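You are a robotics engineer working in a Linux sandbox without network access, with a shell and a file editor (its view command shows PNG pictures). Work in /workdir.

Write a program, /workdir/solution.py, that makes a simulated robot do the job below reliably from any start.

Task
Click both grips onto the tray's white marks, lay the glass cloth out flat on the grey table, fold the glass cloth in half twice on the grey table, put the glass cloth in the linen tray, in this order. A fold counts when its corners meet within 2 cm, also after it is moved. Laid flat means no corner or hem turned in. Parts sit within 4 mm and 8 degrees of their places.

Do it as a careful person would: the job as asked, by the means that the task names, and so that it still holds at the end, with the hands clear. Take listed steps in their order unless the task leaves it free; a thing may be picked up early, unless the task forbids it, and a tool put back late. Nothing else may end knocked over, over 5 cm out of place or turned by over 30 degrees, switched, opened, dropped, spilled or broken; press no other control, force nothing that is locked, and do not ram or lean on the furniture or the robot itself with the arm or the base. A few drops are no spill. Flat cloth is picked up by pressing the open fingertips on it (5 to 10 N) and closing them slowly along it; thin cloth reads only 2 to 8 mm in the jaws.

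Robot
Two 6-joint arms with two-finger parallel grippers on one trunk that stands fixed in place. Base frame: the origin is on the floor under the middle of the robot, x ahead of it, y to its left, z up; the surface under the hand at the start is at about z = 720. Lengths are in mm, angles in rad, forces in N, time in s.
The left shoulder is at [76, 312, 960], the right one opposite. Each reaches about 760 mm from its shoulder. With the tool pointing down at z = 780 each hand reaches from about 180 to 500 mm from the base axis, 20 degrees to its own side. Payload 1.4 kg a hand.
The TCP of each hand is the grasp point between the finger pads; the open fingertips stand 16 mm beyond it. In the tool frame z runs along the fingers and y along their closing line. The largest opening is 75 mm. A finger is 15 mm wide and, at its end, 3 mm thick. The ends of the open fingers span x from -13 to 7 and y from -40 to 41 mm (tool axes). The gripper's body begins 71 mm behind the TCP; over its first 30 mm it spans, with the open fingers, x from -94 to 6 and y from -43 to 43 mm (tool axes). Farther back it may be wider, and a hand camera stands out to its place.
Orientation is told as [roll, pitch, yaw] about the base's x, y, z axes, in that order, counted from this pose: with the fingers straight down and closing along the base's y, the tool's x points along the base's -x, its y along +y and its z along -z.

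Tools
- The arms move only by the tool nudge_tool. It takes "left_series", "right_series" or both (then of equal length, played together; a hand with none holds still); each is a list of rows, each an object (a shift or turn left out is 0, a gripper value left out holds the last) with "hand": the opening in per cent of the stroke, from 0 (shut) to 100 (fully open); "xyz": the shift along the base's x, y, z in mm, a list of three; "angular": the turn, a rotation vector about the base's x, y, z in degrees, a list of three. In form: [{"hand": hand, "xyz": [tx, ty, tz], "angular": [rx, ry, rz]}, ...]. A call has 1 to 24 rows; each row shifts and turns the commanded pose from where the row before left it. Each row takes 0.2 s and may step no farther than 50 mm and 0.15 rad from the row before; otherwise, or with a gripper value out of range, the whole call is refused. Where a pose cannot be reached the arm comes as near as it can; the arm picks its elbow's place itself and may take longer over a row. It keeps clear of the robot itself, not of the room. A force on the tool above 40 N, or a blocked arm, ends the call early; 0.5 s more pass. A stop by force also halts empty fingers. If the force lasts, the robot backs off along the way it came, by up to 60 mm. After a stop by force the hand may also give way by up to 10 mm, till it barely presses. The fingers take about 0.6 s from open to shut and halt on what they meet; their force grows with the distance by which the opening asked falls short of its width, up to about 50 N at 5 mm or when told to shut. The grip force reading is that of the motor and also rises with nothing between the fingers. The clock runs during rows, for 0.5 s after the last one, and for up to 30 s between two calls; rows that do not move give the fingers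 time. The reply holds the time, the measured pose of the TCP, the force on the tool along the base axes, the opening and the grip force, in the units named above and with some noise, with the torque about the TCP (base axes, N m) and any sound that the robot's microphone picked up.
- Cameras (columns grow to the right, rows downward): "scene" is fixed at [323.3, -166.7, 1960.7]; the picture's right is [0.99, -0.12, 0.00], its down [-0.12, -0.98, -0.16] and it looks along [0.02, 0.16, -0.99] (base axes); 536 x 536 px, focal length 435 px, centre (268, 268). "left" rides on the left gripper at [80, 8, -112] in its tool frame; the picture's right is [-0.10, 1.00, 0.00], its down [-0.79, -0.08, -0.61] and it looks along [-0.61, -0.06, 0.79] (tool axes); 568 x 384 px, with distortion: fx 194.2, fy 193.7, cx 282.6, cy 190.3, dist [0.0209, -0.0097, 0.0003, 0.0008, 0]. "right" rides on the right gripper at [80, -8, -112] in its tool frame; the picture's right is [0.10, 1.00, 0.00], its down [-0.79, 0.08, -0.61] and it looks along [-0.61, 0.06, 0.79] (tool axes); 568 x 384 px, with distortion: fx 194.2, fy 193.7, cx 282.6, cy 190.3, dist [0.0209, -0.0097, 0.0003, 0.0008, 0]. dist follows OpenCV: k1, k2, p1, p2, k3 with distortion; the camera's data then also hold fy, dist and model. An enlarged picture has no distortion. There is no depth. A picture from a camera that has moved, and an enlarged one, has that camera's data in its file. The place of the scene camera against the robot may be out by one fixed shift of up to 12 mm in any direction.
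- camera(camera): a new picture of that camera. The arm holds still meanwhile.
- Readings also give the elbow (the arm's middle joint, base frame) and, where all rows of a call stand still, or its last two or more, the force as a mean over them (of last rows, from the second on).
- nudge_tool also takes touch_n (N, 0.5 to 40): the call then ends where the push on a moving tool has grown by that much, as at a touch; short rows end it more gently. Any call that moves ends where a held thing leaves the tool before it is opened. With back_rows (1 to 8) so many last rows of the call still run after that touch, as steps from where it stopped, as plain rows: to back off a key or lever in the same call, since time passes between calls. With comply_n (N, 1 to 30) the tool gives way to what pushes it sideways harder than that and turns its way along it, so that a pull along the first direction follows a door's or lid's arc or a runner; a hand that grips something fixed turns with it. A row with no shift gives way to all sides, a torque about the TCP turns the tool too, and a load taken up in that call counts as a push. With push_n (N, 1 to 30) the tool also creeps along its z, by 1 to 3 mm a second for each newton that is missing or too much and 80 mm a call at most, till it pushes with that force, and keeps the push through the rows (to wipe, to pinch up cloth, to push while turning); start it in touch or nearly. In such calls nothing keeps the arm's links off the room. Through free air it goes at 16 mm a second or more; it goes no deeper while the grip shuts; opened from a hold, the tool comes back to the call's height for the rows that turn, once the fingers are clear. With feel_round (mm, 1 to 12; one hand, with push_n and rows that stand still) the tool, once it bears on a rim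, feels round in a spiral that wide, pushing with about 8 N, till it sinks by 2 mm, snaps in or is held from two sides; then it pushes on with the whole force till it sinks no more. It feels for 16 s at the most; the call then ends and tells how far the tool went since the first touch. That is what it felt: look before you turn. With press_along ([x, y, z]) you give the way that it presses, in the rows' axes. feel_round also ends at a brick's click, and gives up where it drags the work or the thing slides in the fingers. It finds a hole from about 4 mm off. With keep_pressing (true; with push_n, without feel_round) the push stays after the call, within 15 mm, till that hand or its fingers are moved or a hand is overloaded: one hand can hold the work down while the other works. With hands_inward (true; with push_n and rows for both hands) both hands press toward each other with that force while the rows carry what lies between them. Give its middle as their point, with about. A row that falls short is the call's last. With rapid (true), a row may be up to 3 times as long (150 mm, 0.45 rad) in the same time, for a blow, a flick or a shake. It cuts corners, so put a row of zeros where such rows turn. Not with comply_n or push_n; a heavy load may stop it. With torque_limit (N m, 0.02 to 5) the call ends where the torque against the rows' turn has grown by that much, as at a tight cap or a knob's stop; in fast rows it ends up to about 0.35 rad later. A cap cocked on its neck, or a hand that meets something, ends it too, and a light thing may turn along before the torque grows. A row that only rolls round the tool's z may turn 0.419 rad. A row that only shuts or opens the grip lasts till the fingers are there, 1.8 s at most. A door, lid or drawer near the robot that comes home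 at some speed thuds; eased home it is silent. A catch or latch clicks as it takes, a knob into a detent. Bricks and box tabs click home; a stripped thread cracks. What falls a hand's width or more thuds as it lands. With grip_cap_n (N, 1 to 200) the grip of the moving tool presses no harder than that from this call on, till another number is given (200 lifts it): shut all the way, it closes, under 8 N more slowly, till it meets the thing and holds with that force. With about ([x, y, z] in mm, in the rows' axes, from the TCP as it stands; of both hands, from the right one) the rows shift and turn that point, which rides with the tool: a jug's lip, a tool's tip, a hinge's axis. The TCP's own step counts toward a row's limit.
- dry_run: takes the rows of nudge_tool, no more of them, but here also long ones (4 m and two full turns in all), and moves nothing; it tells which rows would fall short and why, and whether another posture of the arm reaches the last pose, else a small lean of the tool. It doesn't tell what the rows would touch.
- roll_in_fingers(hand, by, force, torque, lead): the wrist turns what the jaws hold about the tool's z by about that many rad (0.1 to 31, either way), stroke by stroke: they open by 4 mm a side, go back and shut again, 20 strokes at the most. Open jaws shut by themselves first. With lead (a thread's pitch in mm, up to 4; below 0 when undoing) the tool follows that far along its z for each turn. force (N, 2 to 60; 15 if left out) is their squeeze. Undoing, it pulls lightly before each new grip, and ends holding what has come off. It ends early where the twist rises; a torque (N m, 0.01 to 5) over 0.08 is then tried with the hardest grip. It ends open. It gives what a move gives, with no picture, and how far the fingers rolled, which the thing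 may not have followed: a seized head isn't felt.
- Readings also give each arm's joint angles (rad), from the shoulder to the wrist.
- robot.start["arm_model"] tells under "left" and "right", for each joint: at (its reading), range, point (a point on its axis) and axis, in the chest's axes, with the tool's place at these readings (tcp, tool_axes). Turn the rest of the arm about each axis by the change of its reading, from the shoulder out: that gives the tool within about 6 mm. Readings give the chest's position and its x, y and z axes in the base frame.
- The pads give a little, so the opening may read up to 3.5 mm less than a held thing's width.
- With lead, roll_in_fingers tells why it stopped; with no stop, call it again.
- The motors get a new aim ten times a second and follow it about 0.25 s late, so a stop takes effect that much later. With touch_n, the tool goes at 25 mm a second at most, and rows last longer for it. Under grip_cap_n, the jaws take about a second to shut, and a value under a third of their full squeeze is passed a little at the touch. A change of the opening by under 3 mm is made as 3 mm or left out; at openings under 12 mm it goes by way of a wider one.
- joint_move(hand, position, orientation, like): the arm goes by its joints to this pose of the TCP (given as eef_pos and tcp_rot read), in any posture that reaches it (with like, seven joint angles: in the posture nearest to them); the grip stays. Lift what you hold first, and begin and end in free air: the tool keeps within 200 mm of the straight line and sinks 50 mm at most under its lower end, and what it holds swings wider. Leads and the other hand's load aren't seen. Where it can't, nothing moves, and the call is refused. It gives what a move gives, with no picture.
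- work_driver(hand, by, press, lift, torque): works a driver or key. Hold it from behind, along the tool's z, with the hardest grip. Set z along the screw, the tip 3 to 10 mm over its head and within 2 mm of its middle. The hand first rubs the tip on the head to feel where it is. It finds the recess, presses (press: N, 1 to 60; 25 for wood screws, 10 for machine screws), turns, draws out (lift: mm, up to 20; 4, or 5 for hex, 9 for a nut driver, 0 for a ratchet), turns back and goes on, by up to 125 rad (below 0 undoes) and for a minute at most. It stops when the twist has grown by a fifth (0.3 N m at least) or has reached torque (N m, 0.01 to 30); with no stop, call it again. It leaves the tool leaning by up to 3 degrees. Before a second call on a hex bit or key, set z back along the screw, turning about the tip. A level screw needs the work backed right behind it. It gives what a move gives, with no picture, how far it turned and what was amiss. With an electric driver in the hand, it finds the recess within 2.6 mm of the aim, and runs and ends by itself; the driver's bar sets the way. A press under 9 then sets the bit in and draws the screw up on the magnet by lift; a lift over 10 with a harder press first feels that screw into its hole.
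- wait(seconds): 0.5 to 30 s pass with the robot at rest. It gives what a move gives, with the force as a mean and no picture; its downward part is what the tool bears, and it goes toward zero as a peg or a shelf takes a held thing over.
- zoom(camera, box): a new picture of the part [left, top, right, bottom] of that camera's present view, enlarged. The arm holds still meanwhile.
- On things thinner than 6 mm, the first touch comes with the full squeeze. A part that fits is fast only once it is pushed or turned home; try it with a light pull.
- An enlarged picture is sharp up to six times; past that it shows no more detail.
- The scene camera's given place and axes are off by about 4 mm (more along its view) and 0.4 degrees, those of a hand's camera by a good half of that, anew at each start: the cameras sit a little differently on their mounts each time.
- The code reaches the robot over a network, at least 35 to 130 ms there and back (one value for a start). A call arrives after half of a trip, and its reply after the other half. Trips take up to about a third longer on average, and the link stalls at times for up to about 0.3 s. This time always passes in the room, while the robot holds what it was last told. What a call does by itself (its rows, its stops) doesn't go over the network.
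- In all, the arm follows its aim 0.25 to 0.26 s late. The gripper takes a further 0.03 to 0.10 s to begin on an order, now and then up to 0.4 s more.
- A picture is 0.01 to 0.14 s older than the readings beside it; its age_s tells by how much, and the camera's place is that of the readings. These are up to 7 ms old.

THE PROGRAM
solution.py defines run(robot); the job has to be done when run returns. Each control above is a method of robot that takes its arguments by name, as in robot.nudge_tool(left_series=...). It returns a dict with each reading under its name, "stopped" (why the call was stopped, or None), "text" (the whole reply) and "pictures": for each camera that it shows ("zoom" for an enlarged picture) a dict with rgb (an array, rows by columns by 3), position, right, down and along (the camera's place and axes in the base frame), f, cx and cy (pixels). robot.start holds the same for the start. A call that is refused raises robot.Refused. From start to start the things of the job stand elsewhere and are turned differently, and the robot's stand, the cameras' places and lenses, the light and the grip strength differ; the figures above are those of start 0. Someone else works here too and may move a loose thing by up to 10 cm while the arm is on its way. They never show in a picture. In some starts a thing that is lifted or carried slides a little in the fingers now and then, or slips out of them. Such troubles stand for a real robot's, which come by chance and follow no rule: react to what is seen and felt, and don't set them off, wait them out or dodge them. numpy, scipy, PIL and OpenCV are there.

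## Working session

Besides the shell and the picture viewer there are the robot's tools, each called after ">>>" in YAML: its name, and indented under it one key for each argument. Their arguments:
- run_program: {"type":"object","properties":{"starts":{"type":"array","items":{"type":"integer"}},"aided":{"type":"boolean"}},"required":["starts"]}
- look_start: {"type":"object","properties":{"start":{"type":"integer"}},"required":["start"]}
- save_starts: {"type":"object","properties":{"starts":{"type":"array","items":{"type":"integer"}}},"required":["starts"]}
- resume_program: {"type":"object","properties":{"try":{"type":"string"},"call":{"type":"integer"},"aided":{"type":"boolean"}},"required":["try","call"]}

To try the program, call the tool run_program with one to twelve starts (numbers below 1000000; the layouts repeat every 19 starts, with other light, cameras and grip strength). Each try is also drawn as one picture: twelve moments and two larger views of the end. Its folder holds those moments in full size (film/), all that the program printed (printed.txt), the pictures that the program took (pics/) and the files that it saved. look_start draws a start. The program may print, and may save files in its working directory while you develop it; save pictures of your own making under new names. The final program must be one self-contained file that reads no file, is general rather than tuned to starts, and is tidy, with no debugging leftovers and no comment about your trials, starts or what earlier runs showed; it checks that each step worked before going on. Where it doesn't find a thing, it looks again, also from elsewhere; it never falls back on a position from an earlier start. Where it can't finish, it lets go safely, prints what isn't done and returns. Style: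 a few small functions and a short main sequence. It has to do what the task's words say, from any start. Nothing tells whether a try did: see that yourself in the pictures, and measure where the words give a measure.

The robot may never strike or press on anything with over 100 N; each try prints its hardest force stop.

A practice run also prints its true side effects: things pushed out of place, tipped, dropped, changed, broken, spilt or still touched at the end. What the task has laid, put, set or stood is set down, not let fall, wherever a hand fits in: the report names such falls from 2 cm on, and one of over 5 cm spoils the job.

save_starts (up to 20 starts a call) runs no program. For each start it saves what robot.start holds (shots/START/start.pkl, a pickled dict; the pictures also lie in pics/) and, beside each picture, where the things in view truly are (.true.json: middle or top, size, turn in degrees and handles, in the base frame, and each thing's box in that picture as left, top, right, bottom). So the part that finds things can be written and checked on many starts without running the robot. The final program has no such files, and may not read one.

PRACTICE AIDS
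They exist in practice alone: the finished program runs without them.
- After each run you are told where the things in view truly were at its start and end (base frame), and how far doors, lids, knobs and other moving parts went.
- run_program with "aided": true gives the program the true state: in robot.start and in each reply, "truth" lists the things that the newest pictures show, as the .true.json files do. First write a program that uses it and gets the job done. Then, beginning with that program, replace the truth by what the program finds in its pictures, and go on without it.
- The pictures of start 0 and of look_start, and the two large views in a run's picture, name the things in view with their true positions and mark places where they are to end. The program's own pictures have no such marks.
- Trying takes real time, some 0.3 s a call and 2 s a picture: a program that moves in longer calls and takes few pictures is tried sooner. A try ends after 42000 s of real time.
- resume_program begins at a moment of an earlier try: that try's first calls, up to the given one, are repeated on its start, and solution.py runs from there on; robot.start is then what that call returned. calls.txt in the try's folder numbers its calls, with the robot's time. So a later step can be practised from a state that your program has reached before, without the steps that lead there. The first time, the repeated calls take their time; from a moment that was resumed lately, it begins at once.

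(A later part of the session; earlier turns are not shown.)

View /workdir/m.png

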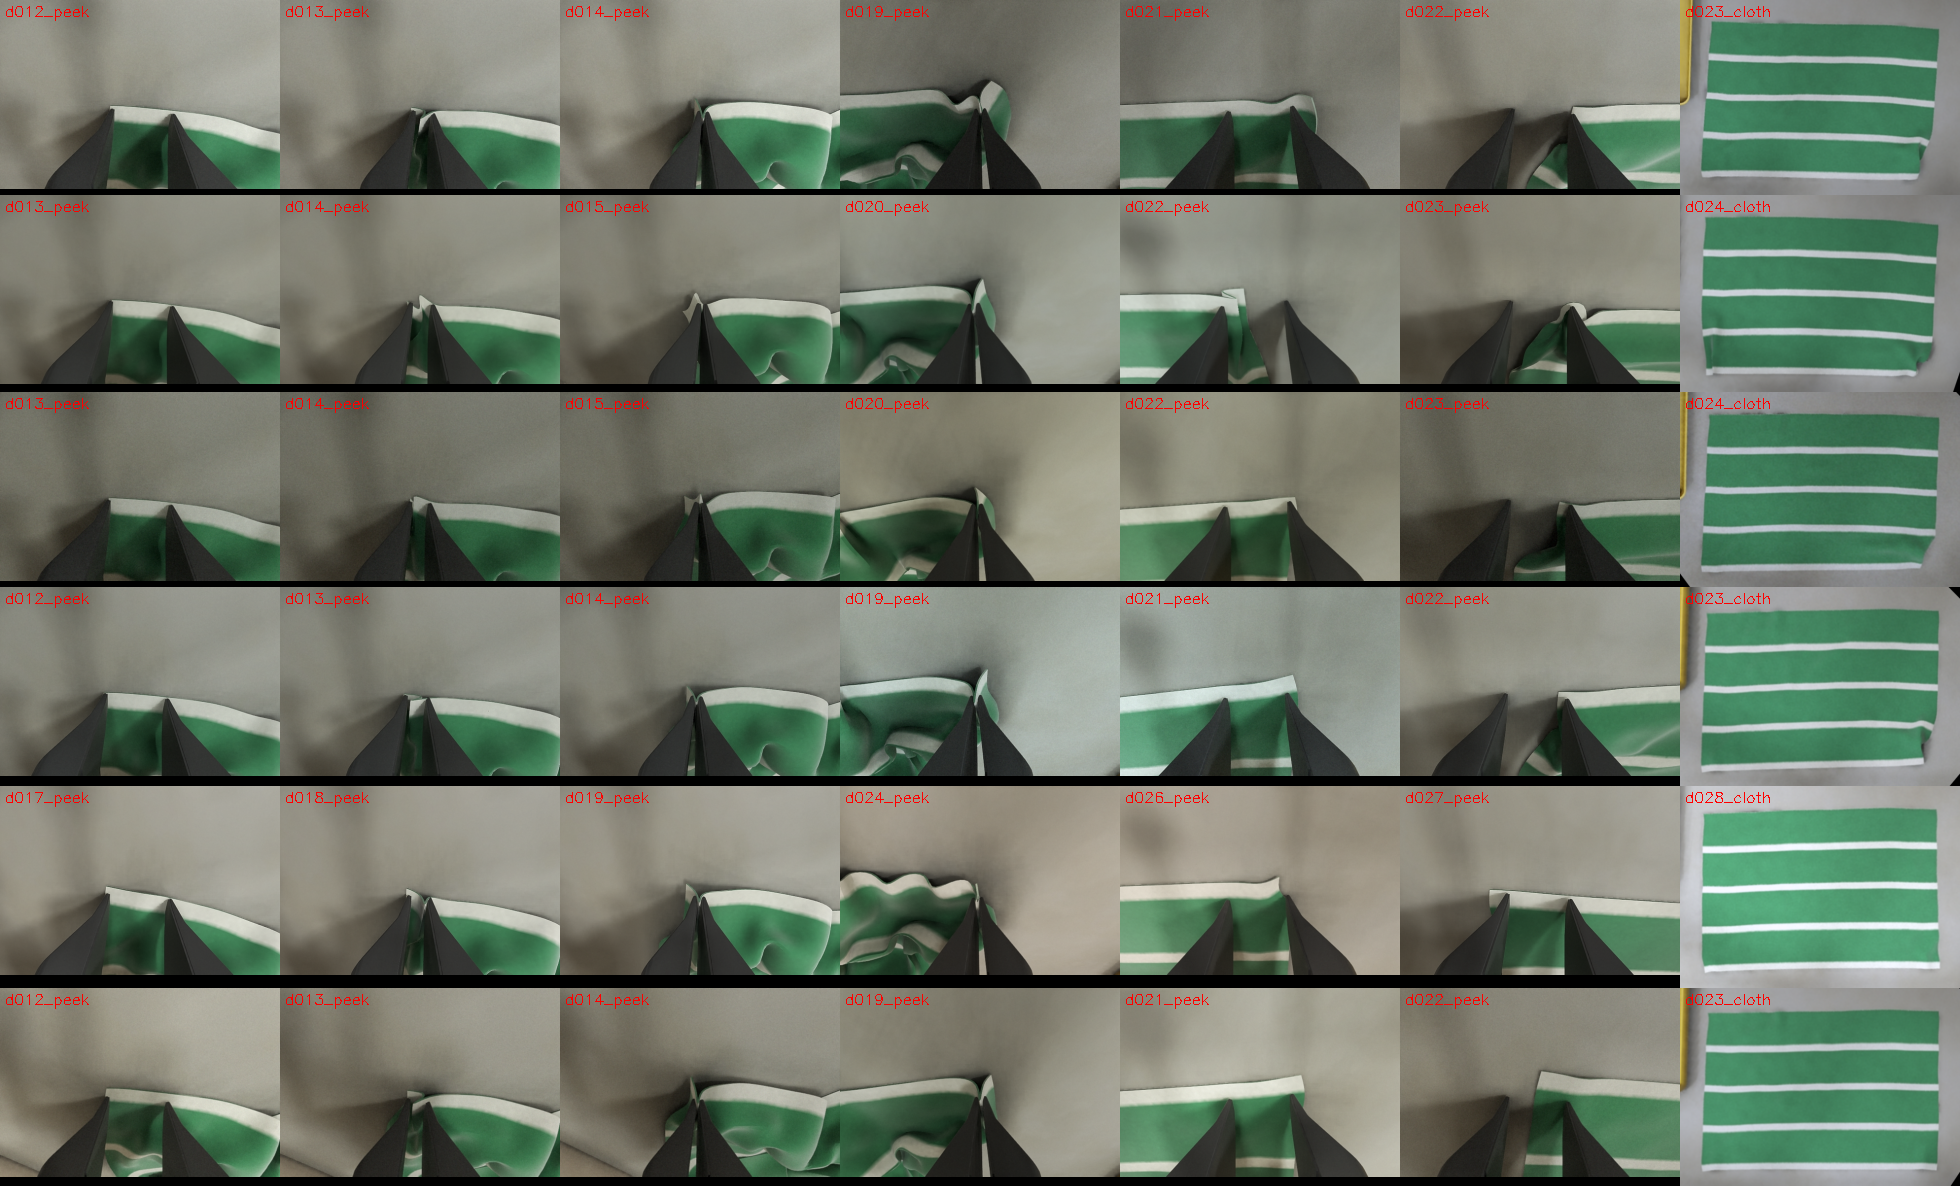

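```bash
cd /workdir && wc -l src/*.py
```

```text
   83 src/0_dev.py
  351 src/1_core.py
  140 src/2_vision.py
  267 src/3_tray.py
  106 src/4_see.py
  497 src/5_cloth.py
   71 src/6_main.py
 1515 total
```

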